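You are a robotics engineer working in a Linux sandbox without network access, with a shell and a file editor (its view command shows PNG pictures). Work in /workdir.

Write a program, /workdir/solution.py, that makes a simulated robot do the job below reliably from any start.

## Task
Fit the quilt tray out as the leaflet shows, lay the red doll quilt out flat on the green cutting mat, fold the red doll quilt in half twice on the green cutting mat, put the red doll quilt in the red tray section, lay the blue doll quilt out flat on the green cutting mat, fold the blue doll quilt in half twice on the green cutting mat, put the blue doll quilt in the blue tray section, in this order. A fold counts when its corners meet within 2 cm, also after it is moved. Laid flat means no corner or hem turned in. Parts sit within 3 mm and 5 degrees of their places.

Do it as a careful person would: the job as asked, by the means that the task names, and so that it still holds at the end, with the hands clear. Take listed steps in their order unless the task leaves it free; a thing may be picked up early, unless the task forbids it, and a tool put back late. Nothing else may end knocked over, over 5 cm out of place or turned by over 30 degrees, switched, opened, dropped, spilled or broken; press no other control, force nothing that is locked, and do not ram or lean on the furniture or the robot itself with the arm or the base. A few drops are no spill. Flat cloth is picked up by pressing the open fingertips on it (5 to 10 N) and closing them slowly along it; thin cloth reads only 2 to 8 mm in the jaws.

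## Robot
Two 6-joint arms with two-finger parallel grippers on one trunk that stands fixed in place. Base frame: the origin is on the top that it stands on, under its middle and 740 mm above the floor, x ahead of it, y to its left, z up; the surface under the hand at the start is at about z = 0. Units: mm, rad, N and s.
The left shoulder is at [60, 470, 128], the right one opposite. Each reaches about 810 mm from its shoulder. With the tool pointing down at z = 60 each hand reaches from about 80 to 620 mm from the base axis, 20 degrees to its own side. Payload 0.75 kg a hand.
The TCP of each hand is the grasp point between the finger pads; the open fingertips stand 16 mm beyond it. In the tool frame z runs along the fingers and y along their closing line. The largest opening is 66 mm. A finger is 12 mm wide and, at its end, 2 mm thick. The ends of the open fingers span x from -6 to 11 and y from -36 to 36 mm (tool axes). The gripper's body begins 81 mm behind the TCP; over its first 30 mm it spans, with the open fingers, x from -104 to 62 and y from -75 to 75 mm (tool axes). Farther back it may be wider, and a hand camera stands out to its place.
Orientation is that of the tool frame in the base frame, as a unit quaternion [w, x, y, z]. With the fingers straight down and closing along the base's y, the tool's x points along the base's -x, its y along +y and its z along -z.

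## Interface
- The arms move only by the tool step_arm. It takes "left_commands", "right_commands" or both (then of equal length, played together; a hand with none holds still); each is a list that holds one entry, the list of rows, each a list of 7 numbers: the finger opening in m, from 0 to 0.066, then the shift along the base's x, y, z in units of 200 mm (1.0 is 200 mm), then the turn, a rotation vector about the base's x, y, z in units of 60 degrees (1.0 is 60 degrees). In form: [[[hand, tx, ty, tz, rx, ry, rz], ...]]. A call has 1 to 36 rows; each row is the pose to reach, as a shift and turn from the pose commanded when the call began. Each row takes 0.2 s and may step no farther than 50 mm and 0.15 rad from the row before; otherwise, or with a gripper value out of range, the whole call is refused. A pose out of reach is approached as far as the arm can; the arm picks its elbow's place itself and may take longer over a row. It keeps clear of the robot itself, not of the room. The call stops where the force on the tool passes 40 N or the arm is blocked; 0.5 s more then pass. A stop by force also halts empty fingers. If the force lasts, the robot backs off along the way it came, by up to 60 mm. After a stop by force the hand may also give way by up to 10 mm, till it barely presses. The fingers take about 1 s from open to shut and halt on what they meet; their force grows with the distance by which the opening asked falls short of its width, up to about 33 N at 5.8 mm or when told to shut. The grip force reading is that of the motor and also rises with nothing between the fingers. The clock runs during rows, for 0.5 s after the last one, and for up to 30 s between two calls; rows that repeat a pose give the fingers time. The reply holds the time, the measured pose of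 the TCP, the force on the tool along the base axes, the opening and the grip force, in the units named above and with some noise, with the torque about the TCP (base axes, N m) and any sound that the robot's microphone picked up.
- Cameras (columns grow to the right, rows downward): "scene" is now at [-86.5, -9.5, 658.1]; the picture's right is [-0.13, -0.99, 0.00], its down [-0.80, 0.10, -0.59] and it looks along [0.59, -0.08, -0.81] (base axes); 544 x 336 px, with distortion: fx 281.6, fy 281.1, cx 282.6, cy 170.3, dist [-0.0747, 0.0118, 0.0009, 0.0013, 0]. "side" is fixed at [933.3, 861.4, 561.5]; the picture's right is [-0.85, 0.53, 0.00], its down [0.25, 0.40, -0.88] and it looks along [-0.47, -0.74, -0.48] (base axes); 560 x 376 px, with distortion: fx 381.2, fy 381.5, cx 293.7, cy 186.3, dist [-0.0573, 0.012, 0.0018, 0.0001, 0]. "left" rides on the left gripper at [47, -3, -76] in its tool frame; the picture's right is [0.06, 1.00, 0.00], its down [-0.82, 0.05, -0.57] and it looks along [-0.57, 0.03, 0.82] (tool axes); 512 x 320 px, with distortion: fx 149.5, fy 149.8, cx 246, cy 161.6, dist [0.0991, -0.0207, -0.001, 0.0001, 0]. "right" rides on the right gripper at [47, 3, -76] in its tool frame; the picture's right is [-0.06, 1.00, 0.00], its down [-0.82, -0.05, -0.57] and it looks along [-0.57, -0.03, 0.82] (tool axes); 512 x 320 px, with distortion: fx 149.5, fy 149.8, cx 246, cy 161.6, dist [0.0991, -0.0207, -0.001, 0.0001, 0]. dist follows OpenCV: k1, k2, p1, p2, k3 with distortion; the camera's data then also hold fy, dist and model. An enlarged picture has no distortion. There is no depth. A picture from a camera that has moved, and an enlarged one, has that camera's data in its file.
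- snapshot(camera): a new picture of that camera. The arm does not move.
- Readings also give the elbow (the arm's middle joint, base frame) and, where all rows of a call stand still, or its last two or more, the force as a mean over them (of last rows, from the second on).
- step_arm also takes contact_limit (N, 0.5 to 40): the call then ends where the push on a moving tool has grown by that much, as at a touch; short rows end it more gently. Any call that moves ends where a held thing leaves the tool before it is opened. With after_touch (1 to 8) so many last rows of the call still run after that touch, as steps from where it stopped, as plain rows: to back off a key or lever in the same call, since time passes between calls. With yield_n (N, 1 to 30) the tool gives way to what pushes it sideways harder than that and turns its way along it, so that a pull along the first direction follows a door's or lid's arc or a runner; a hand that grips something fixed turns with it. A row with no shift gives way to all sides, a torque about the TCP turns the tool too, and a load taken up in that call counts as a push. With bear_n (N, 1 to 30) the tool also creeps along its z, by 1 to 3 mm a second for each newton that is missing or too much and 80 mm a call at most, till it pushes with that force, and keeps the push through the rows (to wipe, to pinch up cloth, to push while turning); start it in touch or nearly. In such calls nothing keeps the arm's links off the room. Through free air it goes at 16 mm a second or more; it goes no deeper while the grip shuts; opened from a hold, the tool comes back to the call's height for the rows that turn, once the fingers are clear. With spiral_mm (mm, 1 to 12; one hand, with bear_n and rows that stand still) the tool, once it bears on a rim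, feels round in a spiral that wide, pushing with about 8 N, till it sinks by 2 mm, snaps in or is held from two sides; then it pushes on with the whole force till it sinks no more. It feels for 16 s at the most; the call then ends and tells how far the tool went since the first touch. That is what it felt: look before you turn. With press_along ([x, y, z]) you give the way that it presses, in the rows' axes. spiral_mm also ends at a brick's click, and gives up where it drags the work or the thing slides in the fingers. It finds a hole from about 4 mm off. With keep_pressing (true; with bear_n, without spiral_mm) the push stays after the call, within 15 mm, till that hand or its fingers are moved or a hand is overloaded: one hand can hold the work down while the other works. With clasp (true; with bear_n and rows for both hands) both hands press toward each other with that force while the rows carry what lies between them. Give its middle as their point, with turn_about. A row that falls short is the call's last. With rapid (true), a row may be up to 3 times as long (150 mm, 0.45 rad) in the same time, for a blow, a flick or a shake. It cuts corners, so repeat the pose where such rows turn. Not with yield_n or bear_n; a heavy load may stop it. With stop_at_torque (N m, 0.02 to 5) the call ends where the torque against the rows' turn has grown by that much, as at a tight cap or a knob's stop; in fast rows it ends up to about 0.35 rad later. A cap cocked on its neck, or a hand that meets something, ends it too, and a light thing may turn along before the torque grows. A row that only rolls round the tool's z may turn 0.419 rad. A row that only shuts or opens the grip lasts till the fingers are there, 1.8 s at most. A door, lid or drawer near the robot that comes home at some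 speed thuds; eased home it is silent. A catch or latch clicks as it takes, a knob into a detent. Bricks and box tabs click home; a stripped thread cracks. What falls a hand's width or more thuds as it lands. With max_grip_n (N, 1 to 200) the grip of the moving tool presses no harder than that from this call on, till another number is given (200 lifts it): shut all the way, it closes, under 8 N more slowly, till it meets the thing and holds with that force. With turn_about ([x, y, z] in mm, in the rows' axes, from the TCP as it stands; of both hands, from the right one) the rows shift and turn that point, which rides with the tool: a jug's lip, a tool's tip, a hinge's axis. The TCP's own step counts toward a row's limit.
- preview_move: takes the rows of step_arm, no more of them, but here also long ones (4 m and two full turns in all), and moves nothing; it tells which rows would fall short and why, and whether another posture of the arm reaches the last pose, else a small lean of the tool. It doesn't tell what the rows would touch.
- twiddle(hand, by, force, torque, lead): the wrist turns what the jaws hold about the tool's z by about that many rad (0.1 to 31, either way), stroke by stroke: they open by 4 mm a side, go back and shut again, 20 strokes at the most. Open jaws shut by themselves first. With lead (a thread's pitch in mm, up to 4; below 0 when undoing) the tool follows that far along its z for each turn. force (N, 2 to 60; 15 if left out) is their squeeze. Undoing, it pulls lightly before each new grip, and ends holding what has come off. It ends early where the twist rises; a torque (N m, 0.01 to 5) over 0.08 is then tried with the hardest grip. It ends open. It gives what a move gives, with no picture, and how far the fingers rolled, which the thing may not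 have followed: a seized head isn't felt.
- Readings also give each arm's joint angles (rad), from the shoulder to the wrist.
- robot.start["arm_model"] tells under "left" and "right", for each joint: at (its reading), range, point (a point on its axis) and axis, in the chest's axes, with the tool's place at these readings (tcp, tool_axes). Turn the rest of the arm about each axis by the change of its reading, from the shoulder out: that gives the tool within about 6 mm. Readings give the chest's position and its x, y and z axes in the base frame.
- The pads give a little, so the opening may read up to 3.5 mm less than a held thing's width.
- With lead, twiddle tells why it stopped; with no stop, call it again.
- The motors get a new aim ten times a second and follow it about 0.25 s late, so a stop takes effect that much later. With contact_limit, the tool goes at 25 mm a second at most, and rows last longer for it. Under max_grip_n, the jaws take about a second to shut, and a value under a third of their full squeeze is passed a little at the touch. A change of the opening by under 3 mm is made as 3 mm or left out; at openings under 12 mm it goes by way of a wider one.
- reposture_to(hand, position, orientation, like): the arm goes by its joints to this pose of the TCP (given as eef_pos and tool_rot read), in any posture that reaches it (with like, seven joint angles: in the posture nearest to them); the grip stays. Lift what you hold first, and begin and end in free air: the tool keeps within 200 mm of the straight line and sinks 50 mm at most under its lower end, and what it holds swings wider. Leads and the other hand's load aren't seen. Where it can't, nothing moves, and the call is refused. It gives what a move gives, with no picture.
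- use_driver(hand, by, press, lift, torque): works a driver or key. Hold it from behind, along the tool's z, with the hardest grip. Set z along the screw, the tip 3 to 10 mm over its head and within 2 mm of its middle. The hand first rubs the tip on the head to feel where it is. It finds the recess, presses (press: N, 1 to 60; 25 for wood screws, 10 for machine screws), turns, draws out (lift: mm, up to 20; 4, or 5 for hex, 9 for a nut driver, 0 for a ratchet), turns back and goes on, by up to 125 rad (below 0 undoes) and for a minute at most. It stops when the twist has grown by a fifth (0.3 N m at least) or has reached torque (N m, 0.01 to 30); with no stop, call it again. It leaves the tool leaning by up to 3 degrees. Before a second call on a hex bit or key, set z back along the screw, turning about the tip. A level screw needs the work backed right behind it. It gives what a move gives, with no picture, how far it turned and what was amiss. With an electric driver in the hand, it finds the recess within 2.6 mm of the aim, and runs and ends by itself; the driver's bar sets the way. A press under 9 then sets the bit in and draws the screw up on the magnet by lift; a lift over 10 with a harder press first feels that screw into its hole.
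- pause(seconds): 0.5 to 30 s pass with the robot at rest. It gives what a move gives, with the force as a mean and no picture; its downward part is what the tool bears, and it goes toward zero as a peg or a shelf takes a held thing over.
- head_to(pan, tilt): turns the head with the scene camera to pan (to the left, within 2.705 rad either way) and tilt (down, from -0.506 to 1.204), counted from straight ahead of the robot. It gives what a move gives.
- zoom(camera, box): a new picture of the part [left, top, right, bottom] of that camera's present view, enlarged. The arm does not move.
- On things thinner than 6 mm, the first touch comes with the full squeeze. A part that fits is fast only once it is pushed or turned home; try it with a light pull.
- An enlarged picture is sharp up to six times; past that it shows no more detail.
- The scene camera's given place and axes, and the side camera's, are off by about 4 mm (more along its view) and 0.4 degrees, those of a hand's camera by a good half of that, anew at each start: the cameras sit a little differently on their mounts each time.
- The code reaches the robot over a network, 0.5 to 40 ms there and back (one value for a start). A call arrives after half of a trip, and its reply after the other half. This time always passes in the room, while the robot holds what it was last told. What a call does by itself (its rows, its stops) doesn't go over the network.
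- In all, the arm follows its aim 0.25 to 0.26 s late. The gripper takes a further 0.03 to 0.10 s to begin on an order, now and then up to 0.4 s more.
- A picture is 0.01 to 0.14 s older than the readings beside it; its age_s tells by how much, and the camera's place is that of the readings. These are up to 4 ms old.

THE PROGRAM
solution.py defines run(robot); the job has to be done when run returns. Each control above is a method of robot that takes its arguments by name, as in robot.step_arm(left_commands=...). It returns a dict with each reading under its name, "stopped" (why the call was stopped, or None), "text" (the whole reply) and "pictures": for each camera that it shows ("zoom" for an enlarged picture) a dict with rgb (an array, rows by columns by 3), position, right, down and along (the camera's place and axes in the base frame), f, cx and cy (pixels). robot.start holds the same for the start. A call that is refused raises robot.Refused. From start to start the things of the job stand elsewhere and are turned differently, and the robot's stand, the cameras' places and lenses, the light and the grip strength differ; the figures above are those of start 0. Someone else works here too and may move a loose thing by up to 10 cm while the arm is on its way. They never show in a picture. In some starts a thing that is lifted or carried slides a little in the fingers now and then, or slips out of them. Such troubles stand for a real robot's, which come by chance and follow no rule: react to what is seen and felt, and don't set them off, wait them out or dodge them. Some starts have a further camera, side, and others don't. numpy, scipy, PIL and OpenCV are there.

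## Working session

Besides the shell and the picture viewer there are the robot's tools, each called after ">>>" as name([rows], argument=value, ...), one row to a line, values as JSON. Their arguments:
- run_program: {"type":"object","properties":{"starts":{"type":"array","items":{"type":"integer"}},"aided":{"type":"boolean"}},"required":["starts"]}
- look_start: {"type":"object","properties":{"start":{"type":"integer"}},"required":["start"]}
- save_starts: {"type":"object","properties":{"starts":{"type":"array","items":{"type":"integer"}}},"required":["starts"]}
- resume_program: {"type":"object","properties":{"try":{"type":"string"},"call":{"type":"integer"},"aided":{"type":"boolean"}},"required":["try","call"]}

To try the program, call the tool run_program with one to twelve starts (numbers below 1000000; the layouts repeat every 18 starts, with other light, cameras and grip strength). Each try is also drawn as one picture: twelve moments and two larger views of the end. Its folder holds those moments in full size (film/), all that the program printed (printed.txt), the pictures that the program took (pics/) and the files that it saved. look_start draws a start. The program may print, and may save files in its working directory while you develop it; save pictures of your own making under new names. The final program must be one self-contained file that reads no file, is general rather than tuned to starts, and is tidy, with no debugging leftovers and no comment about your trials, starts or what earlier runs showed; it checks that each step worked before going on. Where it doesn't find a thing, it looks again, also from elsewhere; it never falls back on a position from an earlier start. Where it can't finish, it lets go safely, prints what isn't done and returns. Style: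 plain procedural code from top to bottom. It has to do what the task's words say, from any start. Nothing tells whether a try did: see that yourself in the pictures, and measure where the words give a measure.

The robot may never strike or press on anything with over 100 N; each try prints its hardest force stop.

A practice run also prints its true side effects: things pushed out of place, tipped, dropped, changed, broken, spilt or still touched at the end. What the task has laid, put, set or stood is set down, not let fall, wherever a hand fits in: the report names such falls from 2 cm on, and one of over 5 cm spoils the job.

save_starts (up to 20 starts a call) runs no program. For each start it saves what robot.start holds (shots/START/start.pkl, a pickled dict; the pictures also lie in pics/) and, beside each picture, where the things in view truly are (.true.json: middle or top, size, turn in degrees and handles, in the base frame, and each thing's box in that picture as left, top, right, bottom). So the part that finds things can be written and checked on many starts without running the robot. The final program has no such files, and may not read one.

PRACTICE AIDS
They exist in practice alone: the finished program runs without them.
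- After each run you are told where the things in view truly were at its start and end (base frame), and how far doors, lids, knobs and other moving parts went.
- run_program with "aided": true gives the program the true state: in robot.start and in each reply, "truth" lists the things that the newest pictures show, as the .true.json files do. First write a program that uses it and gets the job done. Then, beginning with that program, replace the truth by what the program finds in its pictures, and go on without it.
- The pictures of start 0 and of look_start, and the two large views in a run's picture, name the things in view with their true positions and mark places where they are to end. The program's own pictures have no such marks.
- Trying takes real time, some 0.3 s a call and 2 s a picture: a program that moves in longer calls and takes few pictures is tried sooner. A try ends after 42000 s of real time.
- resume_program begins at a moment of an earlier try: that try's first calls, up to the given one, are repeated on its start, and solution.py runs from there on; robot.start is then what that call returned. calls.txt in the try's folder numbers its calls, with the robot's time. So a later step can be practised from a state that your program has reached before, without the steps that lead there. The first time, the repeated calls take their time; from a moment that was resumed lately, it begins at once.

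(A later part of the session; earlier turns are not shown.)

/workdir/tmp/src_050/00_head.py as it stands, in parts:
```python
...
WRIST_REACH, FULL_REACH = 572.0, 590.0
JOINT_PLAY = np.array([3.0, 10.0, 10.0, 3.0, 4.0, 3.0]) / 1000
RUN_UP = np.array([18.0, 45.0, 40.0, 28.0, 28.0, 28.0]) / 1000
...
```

>>> run_program(starts=[33,43], aided=true)

```text
start 33: the program ran to its end; ended at 88 s after 37 calls; force stops 0; side effects: none; picture: runs/052_start33/film.png
truly, at the start (base frame, mm): oak quilt tray middle [379.0, -417.0, 25.0], turned -90.0 degrees; tray divider middle [299.0, -245.0, 36.0], turned 6.0 degrees; cedar block middle [429.0, -231.0, 24.0], turned 6.0 degrees; lavender block middle [488.0, -225.0, 24.0], turned 6.0 degrees; cedar block middle [548.0, -218.0, 24.0], turned 6.0 degrees; red doll quilt middle [298.0, 218.0, 20.0], its own corners [[296.0, 214.0, 3.0], [377.0, 276.0, 10.0], [418.0, 149.0, 22.0], [221.0, 128.0, 3.0]], 35% lying open; green cutting mat top [380.0, -50.0, 0.0], turned -90.0 degrees; red tray section top [275.0, -418.0, 6.0], turned -90.0 degrees; blue doll quilt middle [548.0, 211.0, 22.0], its own corners [[460.0, 215.0, 3.0], [576.0, 277.0, 3.0], [668.0, 195.0, 9.0], [546.0, 214.0, 74.0]], 28% lying open; blue tray section top [483.0, -417.0, 6.0], turned -90.0 degrees; fittings holder middle [384.0, -236.0, 10.0], turned -84.0 degrees
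truly, at the end (base frame, mm): oak quilt tray middle [379.0, -417.0, 25.0], turned -90.0 degrees; tray divider middle [299.0, -245.0, 36.0], turned 6.0 degrees; cedar block middle [429.0, -231.0, 24.0], turned 6.0 degrees; lavender block middle [488.0, -225.0, 24.0], turned 6.0 degrees; cedar block middle [548.0, -218.0, 24.0], turned 6.0 degrees; red doll quilt middle [298.0, 218.0, 20.0], its own corners [[296.0, 214.0, 3.0], [377.0, 276.0, 10.0], [418.0, 149.0, 22.0], [221.0, 128.0, 3.0]], 35% lying open; green cutting mat top [380.0, -50.0, 0.0], turned -90.0 degrees; red tray section top [275.0, -418.0, 6.0], turned -90.0 degrees; blue doll quilt middle [548.0, 211.0, 22.0], its own corners [[460.0, 215.0, 3.0], [576.0, 277.0, 3.0], [668.0, 195.0, 9.0], [546.0, 213.0, 74.0]], 28% lying open; blue tray section top [483.0, -417.0, 6.0], turned -90.0 degrees; quilt tray leaflet middle [690.0, -100.0, 133.0], turned -90.0 degrees; fittings holder middle [384.0, -236.0, 10.0], turned -84.0 degrees
(400, 300, 130) left [ 1.6 14.9  1.9  2.9  2.5  0.6]
(400, 300, 130) right [ 0.5 12.4  4.5  5.5  2.3 -1.7]
(380, 420, 70) left [ 0.1 11.1  3.8  4.9  2.5 -0.1]
(380, 420, 70) right [ 0.7 10.3  4.4  4.7  1.7 -0.9]
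(300, 0, 70) left [ 2.5 15.3  1.6 -1.2  1.   3.5]
(300, 0, 70) right [ 3.5 15.   1.2  1.9 -1.9  3. ]
(520, 150, 70) left [ 2.1 20.5 -3.9  3.5 -1.8  2.4]
(520, 150, 70) right [ 2.7 21.  -4.3  4.5 -2.1  4.1]
wall 224 sim 88

start 43: the program ran to its end; ended at 89 s after 37 calls; force stops 0; side effects: none; picture: runs/052_start43/film.png
truly, at the start (base frame, mm): oak quilt tray middle [385.0, -360.0, 25.0], turned -90.0 degrees; tray divider middle [295.0, -192.0, 36.0], turned -1.0 degrees; cedar block middle [425.0, -194.0, 24.0], turned -1.0 degrees; lavender block middle [485.0, -195.0, 24.0], turned -1.0 degrees; cedar block middle [545.0, -196.0, 24.0], turned -1.0 degrees; red doll quilt middle [298.0, 268.0, 20.0], its own corners [[296.0, 264.0, 3.0], [377.0, 326.0, 10.0], [418.0, 199.0, 22.0], [221.0, 178.0, 3.0]], 35% lying open; green cutting mat top [380.0, 0.0, 0.0], turned -90.0 degrees; red tray section top [281.0, -360.0, 6.0], turned -90.0 degrees; blue doll quilt middle [548.0, 261.0, 22.0], its own corners [[460.0, 265.0, 3.0], [576.0, 327.0, 3.0], [668.0, 245.0, 9.0], [546.0, 264.0, 74.0]], 28% lying open; blue tray section top [489.0, -360.0, 6.0], turned -90.0 degrees; fittings holder middle [380.0, -194.0, 10.0], turned -91.0 degrees; quilt tray leaflet middle [690.0, -50.0, 133.0], turned -90.0 degrees
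truly, at the end (base frame, mm): oak quilt tray middle [385.0, -360.0, 25.0], turned -90.0 degrees; tray divider middle [295.0, -192.0, 36.0], turned -1.0 degrees; cedar block middle [425.0, -194.0, 24.0], turned -1.0 degrees; lavender block middle [485.0, -195.0, 24.0], turned -1.0 degrees; cedar block middle [545.0, -196.0, 24.0], turned -1.0 degrees; red doll quilt middle [298.0, 268.0, 20.0], its own corners [[296.0, 264.0, 3.0], [377.0, 326.0, 10.0], [418.0, 199.0, 22.0], [221.0, 178.0, 3.0]], 35% lying open; green cutting mat top [380.0, 0.0, 0.0], turned -90.0 degrees; red tray section top [281.0, -360.0, 6.0], turned -90.0 degrees; blue doll quilt middle [548.0, 261.0, 22.0], its own corners [[460.0, 265.0, 3.0], [576.0, 327.0, 3.0], [668.0, 245.0, 9.0], [546.0, 264.0, 74.0]], 28% lying open; blue tray section top [489.0, -360.0, 6.0], turned -90.0 degrees; fittings holder middle [380.0, -194.0, 10.0], turned -91.0 degrees; quilt tray leaflet middle [690.0, -50.0, 133.0], turned -90.0 degrees
(400, 300, 130) left [ 1.1 11.8  4.   2.3  1.5  2.5]
(400, 300, 130) right [ 3.  13.5  2.9  3.  -1.   2.1]
(380, 420, 70) left [ 2.6 13.4  3.6  2.6  1.1  2.1]
(380, 420, 70) right [ 1.3 11.2  5.7  2.8  1.2 -0.1]
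(300, 0, 70) left [ 1.  15.   1.5  4.5 -1.2  1. ]
(300, 0, 70) right [ 0.8 14.9  4.   2.2  1.3  0.5]
(520, 150, 70) left [ 0.9 17.8 -1.5  4.8 -0.8  1.5]
(520, 150, 70) right [ 2.5 23.4 -9.8  3.3 -6.1  2.2]
wall 221 sim 89
```

```bash
cd /workdir; cat runs/052*/printed.txt; grep move runs/052_start33/log.txt | cut -c1-130 | sed -n 3,22p
```

```text
(400, 300, 130) left [ 1.6 14.9  1.9  2.9  2.5  0.6]
(400, 300, 130) right [ 0.5 12.4  4.5  5.5  2.3 -1.7]
(380, 420, 70) left [ 0.1 11.1  3.8  4.9  2.5 -0.1]
(380, 420, 70) right [ 0.7 10.3  4.4  4.7  1.7 -0.9]
(300, 0, 70) left [ 2.5 15.3  1.6 -1.2  1.   3.5]
(300, 0, 70) right [ 3.5 15.   1.2  1.9 -1.9  3. ]
(520, 150, 70) left [ 2.1 20.5 -3.9  3.5 -1.8  2.4]
(520, 150, 70) right [ 2.7 21.  -4.3  4.5 -2.1  4.1]
wall 224 sim 88
(400, 300, 130) left [ 1.1 11.8  4.   2.3  1.5  2.5]
(400, 300, 130) right [ 3.  13.5  2.9  3.  -1.   2.1]
(380, 420, 70) left [ 2.6 13.4  3.6  2.6  1.1  2.1]
(380, 420, 70) right [ 1.3 11.2  5.7  2.8  1.2 -0.1]
(300, 0, 70) left [ 1.  15.   1.5  4.5 -1.2  1. ]
(300, 0, 70) right [ 0.8 14.9  4.   2.2  1.3  0.5]
(520, 150, 70) left [ 0.9 17.8 -1.5  4.8 -0.8  1.5]
(520, 150, 70) right [ 2.5 23.4 -9.8  3.3 -6.1  2.2]
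wall 221 sim 89
[2 4s]   move left (400.0 300.0 130.0 | 0.0 0.0 -0.0) err (-2.5 1.0 -2.7 | 0.1 -0.1 0.8) F [-4.4, 3.0, -1.0] gap 65.9 
[2 4s]   move right (400.0 -300.0 130.0 | 0.0 0.0 0.0) err (-0.2 -2.5 -7.1 | 0.1 -0.3 -0.3) F [-5.4, -2.6, -0.8] gap 65.9 
[3 6s]   move left (407.1 311.6 150.7 | -0.9 2.7 1.2) err (1.4 0.3 -2.8 | -0.1 -0.5 -0.1) F [1.9, -0.4, -4.5] gap 65.9 
[4 8s]   move left (400.4 300.3 124.0 | -0.1 -0.6 0.5) err (-3.1 0.2 0.0 | 0.2 -0.1 -0.1) F [1.1, -0.2, 3.5] gap 65.9 
[5 11s]   move left (407.1 311.0 147.3 | -0.9 2.1 0.9) err (1.5 -1.7 1.4 | -0.0 0.1 -0.1) F [1.6, -0.6, -4.7] gap 65.9 
[6 13s]   move left (400.5 297.6 124.8 | -0.1 -0.6 0.2) err (-0.8 -0.8 -1.1 | -0.3 -0.1 0.3) F [0.1, -0.1, 3.5] gap 65.9 
[7 15s]   move right (399.3 -287.0 146.5 | -1.0 1.2 2.3) err (0.2 -1.2 1.9 | -0.2 -0.4 -0.2) F [2.4, 1.0, -3.0] gap 65.9 
[8 18s]   move right (403.8 -301.8 124.4 | -0.4 -0.4 -0.5) err (-1.8 -1.6 -0.8 | 0.3 -0.3 0.2) F [0.9, 0.4, 3.1] gap 65.9 
[9 20s]   move right (399.5 -289.2 147.0 | -1.1 0.7 2.1) err (0.7 0.4 1.0 | -0.0 -0.1 -0.1) F [1.7, 0.7, -4.7] gap 65.9 
[10 22s]   move right (404.6 -302.3 124.0 | -0.3 -0.6 -0.5) err (1.3 0.0 -0.1 | -0.3 0.0 -0.2) F [0.6, -0.6, 2.4] gap 65.9 
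[11 24s]   move left (380.0 420.0 70.0 | 0.0 0.0 -0.0) err (0.5 0.8 5.9 | 0.3 0.6 -0.3) F [7.1, -1.4, -0.2] gap 65.9 
[11 24s]   move right (380.0 -420.0 70.0 | 0.0 0.0 0.0) err (-1.5 2.3 2.5 | -0.2 0.0 0.5) F [7.1, 0.8, -0.8] gap 65.9 
[12 26s]   move left (389.9 431.7 96.6 | -1.0 3.1 0.8) err (3.8 0.0 2.3 | 0.2 0.5 -0.2) F [1.2, 0.3, -4.4] gap 65.9 
[13 28s]   move left (386.0 420.0 77.2 | 0.4 1.1 -0.8) err (-2.9 -0.1 -3.0 | -0.1 -0.4 0.2) F [-0.1, 0.1, 3.8] gap 65.9 
[14 30s]   move left (392.6 430.9 94.9 | -1.1 3.2 0.6) err (0.3 0.4 0.2 | 0.0 0.1 -0.1) F [-0.1, 0.1, -4.2] gap 65.9 
[15 33s]   move left (385.0 419.7 73.6 | 0.2 0.9 -0.9) err (-1.4 -1.3 1.0 | 0.1 0.3 -0.2) F [0.4, 0.4, 2.6] gap 65.9 
[16 35s]   move right (383.2 -404.3 92.6 | -1.6 2.2 2.4) err (4.1 -0.5 3.8 | 0.1 0.5 0.1) F [2.6, -0.2, -3.0] gap 65.9 
[17 37s]   move right (383.3 -418.3 74.8 | -0.3 0.7 0.5) err (-2.6 -1.0 -1.8 | 0.1 -0.3 -0.1) F [-0.2, -0.1, 2.9] gap 65.9 
[18 40s]   move right (386.6 -406.0 93.7 | -1.6 2.5 2.2) err (-0.3 1.5 0.8 | -0.0 0.0 -0.2) F [1.7, 0.1, -3.7] gap 65.9 
[19 42s]   move right (382.2 -418.0 73.0 | -0.4 0.6 0.0) err (-0.2 1.2 -1.9 | 0.0 -0.2 0.5) F [1.1, 0.4, 3.3] gap 65.9 
```

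```bash
cd /workdir; cp tmp/src_050/10_arm.py tmp/src_050/20_camera.py src/; sed -i 's/JOINT_PLAY = np.array(\[3.0, 10.0, 10.0, 3.0, 4.0, 3.0\])/JOINT_PLAY = np.array([1.8, 12.0, 6.0, 3.0, 2.5, 2.0])/' src/00_head.py; grep JOINT_PLAY src/*
./build.sh a1
```

```text
src/00_head.py:JOINT_PLAY = np.array([1.8, 12.0, 6.0, 3.0, 2.5, 2.0]) / 1000
src/10_arm.py:        extra = joints @ ((JOINT_PLAY - back) * slack)
1841 solution.py
```

>>> run_program(starts=[33,43,41,44,40,34,45,46], aided=true)

```text
start 33: the program ran to its end; ended at 224 s after 170 calls; force stops 0; side effects: none; picture: runs/053_start33/film.png
truly, at the start (base frame, mm): oak quilt tray middle [379.0, -417.0, 25.0], turned -90.0 degrees; tray divider middle [299.0, -245.0, 36.0], turned 6.0 degrees; cedar block middle [429.0, -231.0, 24.0], turned 6.0 degrees; lavender block middle [488.0, -225.0, 24.0], turned 6.0 degrees; cedar block middle [548.0, -218.0, 24.0], turned 6.0 degrees; red doll quilt middle [298.0, 218.0, 20.0], its own corners [[296.0, 214.0, 3.0], [377.0, 276.0, 10.0], [418.0, 149.0, 22.0], [221.0, 128.0, 3.0]], 35% lying open; green cutting mat top [380.0, -50.0, 0.0], turned -90.0 degrees; red tray section top [275.0, -418.0, 6.0], turned -90.0 degrees; blue doll quilt middle [548.0, 211.0, 22.0], its own corners [[460.0, 215.0, 3.0], [576.0, 277.0, 3.0], [668.0, 195.0, 9.0], [546.0, 214.0, 74.0]], 28% lying open; blue tray section top [483.0, -417.0, 6.0], turned -90.0 degrees; fittings holder middle [384.0, -236.0, 10.0], turned -84.0 degrees
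truly, at the end (base frame, mm): oak quilt tray middle [377.0, -418.0, 25.0], turned -90.0 degrees; tray divider middle [377.0, -419.0, 34.0], turned 90.0 degrees; cedar block middle [376.0, -359.0, 54.0], turned 0.0 degrees; lavender block middle [378.0, -420.0, 54.0], turned 0.0 degrees; cedar block middle [378.0, -479.0, 54.0], turned -1.0 degrees; red doll quilt middle [298.0, 218.0, 20.0], its own corners [[296.0, 214.0, 3.0], [377.0, 276.0, 10.0], [418.0, 149.0, 22.0], [221.0, 128.0, 3.0]], 35% lying open; green cutting mat top [380.0, -50.0, 0.0], turned -90.0 degrees; red tray section top [273.0, -419.0, 6.0], turned -90.0 degrees; blue doll quilt middle [548.0, 211.0, 22.0], its own corners [[460.0, 215.0, 3.0], [576.0, 277.0, 3.0], [668.0, 195.0, 9.0], [546.0, 214.0, 74.0]], 28% lying open; blue tray section top [481.0, -417.0, 6.0], turned -90.0 degrees; fittings holder middle [384.0, -237.0, 10.0], turned -84.0 degrees
wall 766 sim 224

start 43: the program ran to its end; ended at 246 s after 185 calls; force stops 0; side effects: none; picture: runs/053_start43/film.png
truly, at the start (base frame, mm): oak quilt tray middle [385.0, -360.0, 25.0], turned -90.0 degrees; tray divider middle [295.0, -192.0, 36.0], turned -1.0 degrees; cedar block middle [425.0, -194.0, 24.0], turned -1.0 degrees; lavender block middle [485.0, -195.0, 24.0], turned -1.0 degrees; cedar block middle [545.0, -196.0, 24.0], turned -1.0 degrees; red doll quilt middle [298.0, 268.0, 20.0], its own corners [[296.0, 264.0, 3.0], [377.0, 326.0, 10.0], [418.0, 199.0, 22.0], [221.0, 178.0, 3.0]], 35% lying open; green cutting mat top [380.0, 0.0, 0.0], turned -90.0 degrees; red tray section top [281.0, -360.0, 6.0], turned -90.0 degrees; blue doll quilt middle [548.0, 261.0, 22.0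], its own corners [[460.0, 265.0, 3.0], [576.0, 327.0, 3.0], [668.0, 245.0, 9.0], [546.0, 264.0, 74.0]], 28% lying open; blue tray section top [489.0, -360.0, 6.0], turned -90.0 degrees; fittings holder middle [380.0, -194.0, 10.0], turned -91.0 degrees; quilt tray leaflet middle [690.0, -50.0, 133.0], turned -90.0 degrees
truly, at the end (base frame, mm): oak quilt tray middle [384.0, -360.0, 25.0], turned -90.0 degrees; tray divider middle [384.0, -359.0, 34.0], turned 90.0 degrees; cedar block middle [384.0, -300.0, 54.0], turned 0.0 degrees; lavender block middle [384.0, -359.0, 54.0], turned 0.0 degrees; cedar block middle [384.0, -419.0, 54.0], turned 0.0 degrees; red doll quilt middle [298.0, 268.0, 20.0], its own corners [[296.0, 264.0, 3.0], [377.0, 326.0, 10.0], [418.0, 199.0, 22.0], [221.0, 178.0, 3.0]], 35% lying open; green cutting mat top [380.0, 0.0, 0.0], turned -90.0 degrees; red tray section top [280.0, -360.0, 6.0], turned -90.0 degrees; blue doll quilt middle [548.0, 261.0, 22.0], its own corners [[460.0, 265.0, 3.0], [576.0, 327.0, 3.0], [668.0, 245.0, 9.0], [546.0, 264.0, 74.0]], 28% lying open; blue tray section top [488.0, -360.0, 6.0], turned -90.0 degrees; fittings holder middle [380.0, -195.0, 10.0], turned -90.0 degrees
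wall 828 sim 246

start 41: the program ran to its end; ended at 196 s after 147 calls; force stops 0; side effects: none; picture: runs/053_start41/film.png
truly, at the start (base frame, mm): oak quilt tray middle [375.0, -349.0, 25.0], turned -91.0 degrees; tray divider middle [290.0, -195.0, 36.0], turned 0.0 degrees; cedar block middle [420.0, -195.0, 24.0], turned 0.0 degrees; lavender block middle [480.0, -195.0, 24.0], turned 0.0 degrees; cedar block middle [540.0, -195.0, 24.0], turned 0.0 degrees; red doll quilt middle [298.0, 268.0, 20.0], its own corners [[296.0, 264.0, 3.0], [377.0, 326.0, 10.0], [418.0, 199.0, 22.0], [221.0, 178.0, 3.0]], 35% lying open; green cutting mat top [380.0, 0.0, 0.0], turned -90.0 degrees; red tray section top [271.0, -347.0, 6.0], turned -91.0 degrees; blue doll quilt middle [548.0, 261.0, 22.0], its own corners [[460.0, 265.0, 3.0], [576.0, 327.0, 3.0], [668.0, 245.0, 9.0], [546.0, 264.0, 74.0]], 28% lying open; blue tray section top [479.0, -351.0, 6.0], turned -91.0 degrees; fittings holder middle [375.0, -195.0, 10.0], turned -90.0 degrees; quilt tray leaflet middle [690.0, -50.0, 133.0], turned -90.0 degrees
truly, at the end (base frame, mm): oak quilt tray middle [374.0, -350.0, 25.0], turned -91.0 degrees; tray divider middle [374.0, -351.0, 34.0], turned 89.0 degrees; cedar block middle [375.0, -291.0, 54.0], turned -1.0 degrees; lavender block middle [374.0, -350.0, 54.0], turned -1.0 degrees; cedar block middle [373.0, -411.0, 54.0], turned -1.0 degrees; red doll quilt middle [298.0, 268.0, 20.0], its own corners [[296.0, 264.0, 3.0], [377.0, 326.0, 10.0], [418.0, 199.0, 22.0], [221.0, 178.0, 3.0]], 35% lying open; green cutting mat top [380.0, 0.0, 0.0], turned -90.0 degrees; red tray section top [270.0, -348.0, 6.0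], turned -91.0 degrees; blue doll quilt middle [548.0, 261.0, 22.0], its own corners [[460.0, 265.0, 3.0], [576.0, 327.0, 3.0], [668.0, 245.0, 9.0], [546.0, 264.0, 74.0]], 28% lying open; blue tray section top [478.0, -352.0, 6.0], turned -91.0 degrees; fittings holder middle [375.0, -196.0, 10.0], turned -90.0 degrees
wall 667 sim 196

start 44: the program ran to its end; ended at 213 s after 164 calls; force stops 0; side effects: none; picture: runs/053_start44/film.png
truly, at the start (base frame, mm): oak quilt tray middle [379.0, -353.0, 25.0], turned -92.0 degrees; tray divider middle [302.0, -194.0, 36.0], turned 0.0 degrees; cedar block middle [432.0, -195.0, 24.0], turned 0.0 degrees; lavender block middle [492.0, -195.0, 24.0], turned 0.0 degrees; cedar block middle [552.0, -195.0, 24.0], turned 0.0 degrees; red doll quilt middle [298.0, 268.0, 20.0], its own corners [[296.0, 264.0, 3.0], [377.0, 326.0, 10.0], [418.0, 199.0, 22.0], [221.0, 178.0, 3.0]], 35% lying open; green cutting mat top [380.0, 0.0, 0.0], turned -90.0 degrees; red tray section top [275.0, -350.0, 6.0], turned -92.0 degrees; blue doll quilt middle [548.0, 261.0, 22.0], its own corners [[460.0, 265.0, 3.0], [576.0, 327.0, 3.0], [668.0, 245.0, 9.0], [546.0, 264.0, 74.0]], 28% lying open; blue tray section top [483.0, -356.0, 6.0], turned -92.0 degrees; fittings holder middle [387.0, -195.0, 10.0], turned -90.0 degrees
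truly, at the end (base frame, mm): oak quilt tray middle [378.0, -354.0, 25.0], turned -92.0 degrees; tray divider middle [378.0, -355.0, 34.0], turned 88.0 degrees; cedar block middle [380.0, -295.0, 54.0], turned -2.0 degrees; lavender block middle [379.0, -356.0, 54.0], turned -2.0 degrees; cedar block middle [377.0, -415.0, 54.0], turned -2.0 degrees; red doll quilt middle [298.0, 268.0, 20.0], its own corners [[296.0, 264.0, 3.0], [377.0, 326.0, 10.0], [418.0, 199.0, 22.0], [221.0, 178.0, 3.0]], 35% lying open; green cutting mat top [380.0, 0.0, 0.0], turned -90.0 degrees; red tray section top [274.0, -351.0, 6.0], turned -92.0 degrees; blue doll quilt middle [548.0, 261.0, 22.0], its own corners [[460.0, 265.0, 3.0], [576.0, 327.0, 3.0], [668.0, 245.0, 9.0], [546.0, 264.0, 74.0]], 28% lying open; blue tray section top [482.0, -357.0, 6.0], turned -92.0 degrees; fittings holder middle [387.0, -196.0, 10.0], turned -90.0 degrees
wall 728 sim 213

start 40: the program ran to its end; ended at 217 s after 165 calls; force stops 0; side effects: none; picture: runs/053_start40/film.png
truly, at the start (base frame, mm): oak quilt tray middle [379.0, -410.0, 25.0], turned -90.0 degrees; tray divider middle [305.0, -236.0, 36.0], turned 0.0 degrees; cedar block middle [435.0, -236.0, 24.0], turned 0.0 degrees; lavender block middle [495.0, -236.0, 24.0], turned 0.0 degrees; cedar block middle [555.0, -236.0, 24.0], turned 0.0 degrees; red doll quilt middle [298.0, 218.0, 20.0], its own corners [[296.0, 214.0, 3.0], [377.0, 276.0, 10.0], [418.0, 149.0, 22.0], [221.0, 128.0, 3.0]], 35% lying open; green cutting mat top [380.0, -50.0, 0.0], turned -90.0 degrees; red tray section top [275.0, -409.0, 6.0], turned -90.0 degrees; blue doll quilt middle [548.0, 211.0, 22.0],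 its own corners [[460.0, 215.0, 3.0], [576.0, 277.0, 3.0], [668.0, 195.0, 9.0], [546.0, 214.0, 74.0]], 28% lying open; blue tray section top [483.0, -410.0, 6.0], turned -90.0 degrees; fittings holder middle [390.0, -236.0, 10.0], turned -90.0 degrees
truly, at the end (base frame, mm): oak quilt tray middle [378.0, -410.0, 25.0], turned -90.0 degrees; tray divider middle [378.0, -411.0, 34.0], turned 90.0 degrees; cedar block middle [378.0, -351.0, 54.0], turned 0.0 degrees; lavender block middle [378.0, -411.0, 54.0], turned 0.0 degrees; cedar block middle [378.0, -471.0, 54.0], turned 0.0 degrees; red doll quilt middle [298.0, 218.0, 20.0], its own corners [[296.0, 214.0, 3.0], [377.0, 276.0, 10.0], [418.0, 149.0, 22.0], [221.0, 128.0, 3.0]], 35% lying open; green cutting mat top [380.0, -50.0, 0.0], turned -90.0 degrees; red tray section top [274.0, -410.0, 6.0], turned -90.0 degrees; blue doll quilt middle [548.0, 211.0, 22.0], its own corners [[460.0, 215.0, 3.0], [576.0, 277.0, 3.0], [668.0, 195.0, 9.0], [546.0, 214.0, 74.0]], 28% lying open; blue tray section top [482.0, -410.0, 6.0], turned -90.0 degrees; fittings holder middle [390.0, -238.0, 10.0], turned -90.0 degrees
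wall 717 sim 216

start 34: the program ran to its end; ended at 312 s after 227 calls; force stops 0; side effects: none; picture: runs/053_start34/film.png
truly, at the start (base frame, mm): oak quilt tray middle [381.0, -418.0, 25.0], turned -92.0 degrees; tray divider middle [290.0, -234.0, 36.0], turned 1.0 degrees; cedar block middle [420.0, -233.0, 24.0], turned 1.0 degrees; lavender block middle [480.0, -232.0, 24.0], turned 1.0 degrees; cedar block middle [540.0, -231.0, 24.0], turned 1.0 degrees; red doll quilt middle [298.0, 218.0, 20.0], its own corners [[296.0, 214.0, 3.0], [377.0, 276.0, 10.0], [418.0, 149.0, 22.0], [221.0, 128.0, 3.0]], 35% lying open; green cutting mat top [380.0, -50.0, 0.0], turned -90.0 degrees; red tray section top [277.0, -415.0, 6.0], turned -92.0 degrees; blue doll quilt middle [548.0, 211.0, 22.0], its own corners [[460.0, 215.0, 3.0], [576.0, 277.0, 3.0], [668.0, 195.0, 9.0], [546.0, 214.0, 74.0]], 28% lying open; blue tray section top [485.0, -421.0, 6.0], turned -92.0 degrees; fittings holder middle [375.0, -233.0, 10.0], turned -89.0 degrees
truly, at the end (base frame, mm): oak quilt tray middle [380.0, -419.0, 25.0], turned -92.0 degrees; tray divider middle [380.0, -418.0, 34.0], turned 88.0 degrees; cedar block middle [382.0, -359.0, 54.0], turned -2.0 degrees; lavender block middle [380.0, -418.0, 54.0], turned -2.0 degrees; cedar block middle [378.0, -479.0, 54.0], turned -2.0 degrees; red doll quilt middle [298.0, 218.0, 20.0], its own corners [[296.0, 214.0, 3.0], [377.0, 276.0, 10.0], [418.0, 149.0, 22.0], [221.0, 128.0, 3.0]], 35% lying open; green cutting mat top [380.0, -50.0, 0.0], turned -90.0 degrees; red tray section top [276.0, -416.0, 6.0], turned -92.0 degrees; blue doll quilt middle [548.0, 211.0, 22.0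], its own corners [[460.0, 215.0, 3.0], [576.0, 277.0, 3.0], [668.0, 195.0, 9.0], [546.0, 214.0, 74.0]], 28% lying open; blue tray section top [484.0, -422.0, 6.0], turned -92.0 degrees; fittings holder middle [375.0, -235.0, 10.0], turned -89.0 degrees
wall 1022 sim 312

start 45: the program ran to its end; ended at 218 s after 159 calls; force stops 0; side effects: none; picture: runs/053_start45/film.png
truly, at the start (base frame, mm): oak quilt tray middle [380.0, -418.0, 25.0], turned -92.0 degrees; tray divider middle [306.0, -229.0, 36.0], turned -2.0 degrees; cedar block middle [436.0, -234.0, 24.0], turned -2.0 degrees; lavender block middle [496.0, -236.0, 24.0], turned -2.0 degrees; cedar block middle [556.0, -238.0, 24.0], turned -2.0 degrees; red doll quilt middle [298.0, 218.0, 20.0], its own corners [[296.0, 214.0, 3.0], [377.0, 276.0, 10.0], [418.0, 149.0, 22.0], [221.0, 128.0, 3.0]], 35% lying open; green cutting mat top [380.0, -50.0, 0.0], turned -90.0 degrees; red tray section top [276.0, -414.0, 6.0], turned -92.0 degrees; blue doll quilt middle [548.0, 211.0, 22.0], its own corners [[460.0, 215.0, 3.0], [576.0, 277.0, 3.0], [668.0, 195.0, 9.0], [546.0, 214.0, 74.0]], 28% lying open; blue tray section top [484.0, -422.0, 6.0], turned -92.0 degrees; fittings holder middle [391.0, -232.0, 10.0], turned -92.0 degrees
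truly, at the end (base frame, mm): oak quilt tray middle [379.0, -418.0, 25.0], turned -92.0 degrees; tray divider middle [379.0, -419.0, 34.0], turned 88.0 degrees; cedar block middle [382.0, -359.0, 54.0], turned -2.0 degrees; lavender block middle [379.0, -418.0, 54.0], turned -2.0 degrees; cedar block middle [377.0, -479.0, 54.0], turned -2.0 degrees; red doll quilt middle [298.0, 218.0, 20.0], its own corners [[296.0, 214.0, 3.0], [377.0, 276.0, 10.0], [418.0, 149.0, 22.0], [221.0, 128.0, 3.0]], 35% lying open; green cutting mat top [380.0, -50.0, 0.0], turned -90.0 degrees; red tray section top [275.0, -414.0, 6.0], turned -92.0 degrees; blue doll quilt middle [548.0, 211.0, 22.0], its own corners [[460.0, 215.0, 3.0], [576.0, 277.0, 3.0], [668.0, 195.0, 9.0], [546.0, 214.0, 74.0]], 28% lying open; blue tray section top [483.0, -422.0, 6.0], turned -92.0 degrees; fittings holder middle [390.0, -235.0, 10.0], turned -91.0 degrees
wall 721 sim 218

start 46: the program ran to its end; ended at 214 s after 165 calls; force stops 0; side effects: none; picture: runs/053_start46/film.png
truly, at the start (base frame, mm): oak quilt tray middle [378.0, -350.0, 25.0], turned -91.0 degrees; tray divider middle [290.0, -195.0, 36.0], turned 0.0 degrees; cedar block middle [420.0, -195.0, 24.0], turned 0.0 degrees; lavender block middle [480.0, -195.0, 24.0], turned 0.0 degrees; cedar block middle [540.0, -195.0, 24.0], turned 0.0 degrees; red doll quilt middle [298.0, 268.0, 20.0], its own corners [[296.0, 264.0, 3.0], [377.0, 326.0, 10.0], [418.0, 199.0, 22.0], [221.0, 178.0, 3.0]], 35% lying open; green cutting mat top [380.0, 0.0, 0.0], turned -90.0 degrees; red tray section top [274.0, -348.0, 6.0], turned -91.0 degrees; blue doll quilt middle [548.0, 261.0, 22.0],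 its own corners [[460.0, 265.0, 3.0], [576.0, 327.0, 3.0], [668.0, 245.0, 9.0], [546.0, 264.0, 74.0]], 28% lying open; blue tray section top [482.0, -352.0, 6.0], turned -91.0 degrees; fittings holder middle [375.0, -195.0, 10.0], turned -90.0 degrees
truly, at the end (base frame, mm): oak quilt tray middle [377.0, -351.0, 25.0], turned -91.0 degrees; tray divider middle [378.0, -352.0, 34.0], turned 89.0 degrees; cedar block middle [379.0, -292.0, 54.0], turned -1.0 degrees; lavender block middle [378.0, -353.0, 54.0], turned -1.0 degrees; cedar block middle [377.0, -413.0, 54.0], turned -1.0 degrees; red doll quilt middle [298.0, 268.0, 20.0], its own corners [[296.0, 264.0, 3.0], [377.0, 326.0, 10.0], [418.0, 199.0, 22.0], [221.0, 178.0, 3.0]], 35% lying open; green cutting mat top [380.0, 0.0, 0.0], turned -90.0 degrees; red tray section top [273.0, -349.0, 6.0], turned -91.0 degrees; blue doll quilt middle [548.0, 261.0, 22.0], its own corners [[460.0, 265.0, 3.0], [576.0, 327.0, 3.0], [668.0, 245.0, 9.0], [546.0, 264.0, 74.0]], 28% lying open; blue tray section top [481.0, -353.0, 6.0], turned -91.0 degrees; fittings holder middle [375.0, -196.0, 10.0], turned -90.0 degrees
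wall 696 sim 214
```

```bash
cd /workdir; for d in runs/053_start*; do echo "== $d"; awk '/push_home \.\.\./{p=1; printf "  %s %s:", $5,$6; next} /push_home ->/{p=0; print " ->",$5} p&&/move right/{match($0,/err \([^|]*/); printf " %s)", substr($0,RSTART+4,RLENGTH-5)} /part_at_seat ->.*False/{print}' $d/log.txt | cut -c1-200; done
```

```text
== runs/053_start33
  divider 0: (0.3 -3.2 1.3) (0.1 1.8 0.2) -> True
  cedar block: (-0.2 -0.8 0.3) (0.0 -0.2 2.9) -> True
  cedar block: (-0.8 0.4 0.7) (0.1 0.1 3.8) -> True
  lavender block: (-0.3 0.5 -0.5) (-0.5 -0.1 4.3) -> True
== runs/053_start34
  divider 0: (-0.0 -0.0 0.9) (-0.2 -0.0 0.9) -> True
  cedar block: (-0.7 -0.6 -0.4) (0.8 -0.1 2.4) -> True
  cedar block: (0.0 0.8 -0.1) (-0.2 -0.1 2.7) -> True
  lavender block: (0.2 2.2 10.0) (-2.9 1.3 1.1) -> False
  lavender block: (1.2 -3.6 4.7) (0.0 -0.0 9.7) (0.5 0.0 9.7) (0.3 0.1 9.9) (0.4 1.5 2.9) -> False
  lavender block: (1.1 -3.5 0.7) (0.1 0.9 1.1) -> True
== runs/053_start40
  divider 0: (-0.8 -1.3 1.4) (0.7 0.6 1.5) -> True
  cedar block: (0.5 0.4 1.3) (-1.2 -0.4 3.2) -> True
  cedar block: (-0.9 0.7 0.8) (0.8 -0.2 3.1) -> True
  lavender block: (0.2 -0.3 0.7) (-0.4 -0.2 2.8) -> True
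== runs/053_start41
  divider 0: (1.2 -0.4 0.1) (-1.0 -0.1 1.9) -> True
  cedar block: (-0.4 -0.7 -0.4) (0.7 0.2 2.7) -> True
  cedar block: (-0.9 0.5 -0.5) (0.1 -0.2 2.9) -> True
  lavender block: (0.2 -0.5 0.6) (0.0 0.3 3.1) -> True
== runs/053_start43
  divider 0: (-0.4 -0.5 1.1) (-0.4 0.7 2.0) -> True
  cedar block: (-0.1 -0.8 -0.8) (1.3 0.1 2.1) -> True
  cedar block: (-1.0 -1.5 -0.9) (1.1 1.0 1.7) -> True
  lavender block: (1.5 -2.8 -0.8) (0.1 1.6 0.5) -> True
== runs/053_start44
  divider 0: (0.3 -2.1 -0.1) (0.7 -0.1 0.9) -> True
  cedar block: (-0.8 -0.9 -0.0) (0.6 0.1 2.5) -> True
  cedar block: (-0.6 0.1 -0.1) (-0.0 -0.4 2.6) -> True
  lavender block: (-1.1 0.8 0.1) (-0.2 -0.0 3.6) -> True
== runs/053_start45
  divider 0: (-1.3 -0.2 0.6) (0.9 -0.1 1.9) -> True
  cedar block: (-1.6 0.1 -0.7) (0.7 -0.2 2.0) -> True
  cedar block: (-1.2 0.5 -1.4) (0.1 0.2 2.2) -> True
  lavender block: (0.8 0.3 -0.2) (0.0 0.7 1.4) -> True
== runs/053_start46
  divider 0: (0.3 -0.8 -1.1) (-0.1 0.0 2.0) -> True
  cedar block: (-1.4 -0.2 -0.7) (0.0 -0.3 3.2) -> True
  cedar block: (-0.9 0.4 -0.9) (0.6 0.1 3.0) -> True
  lavender block: (0.2 0.7 0.2) (-0.6 0.1 3.5) -> True
```

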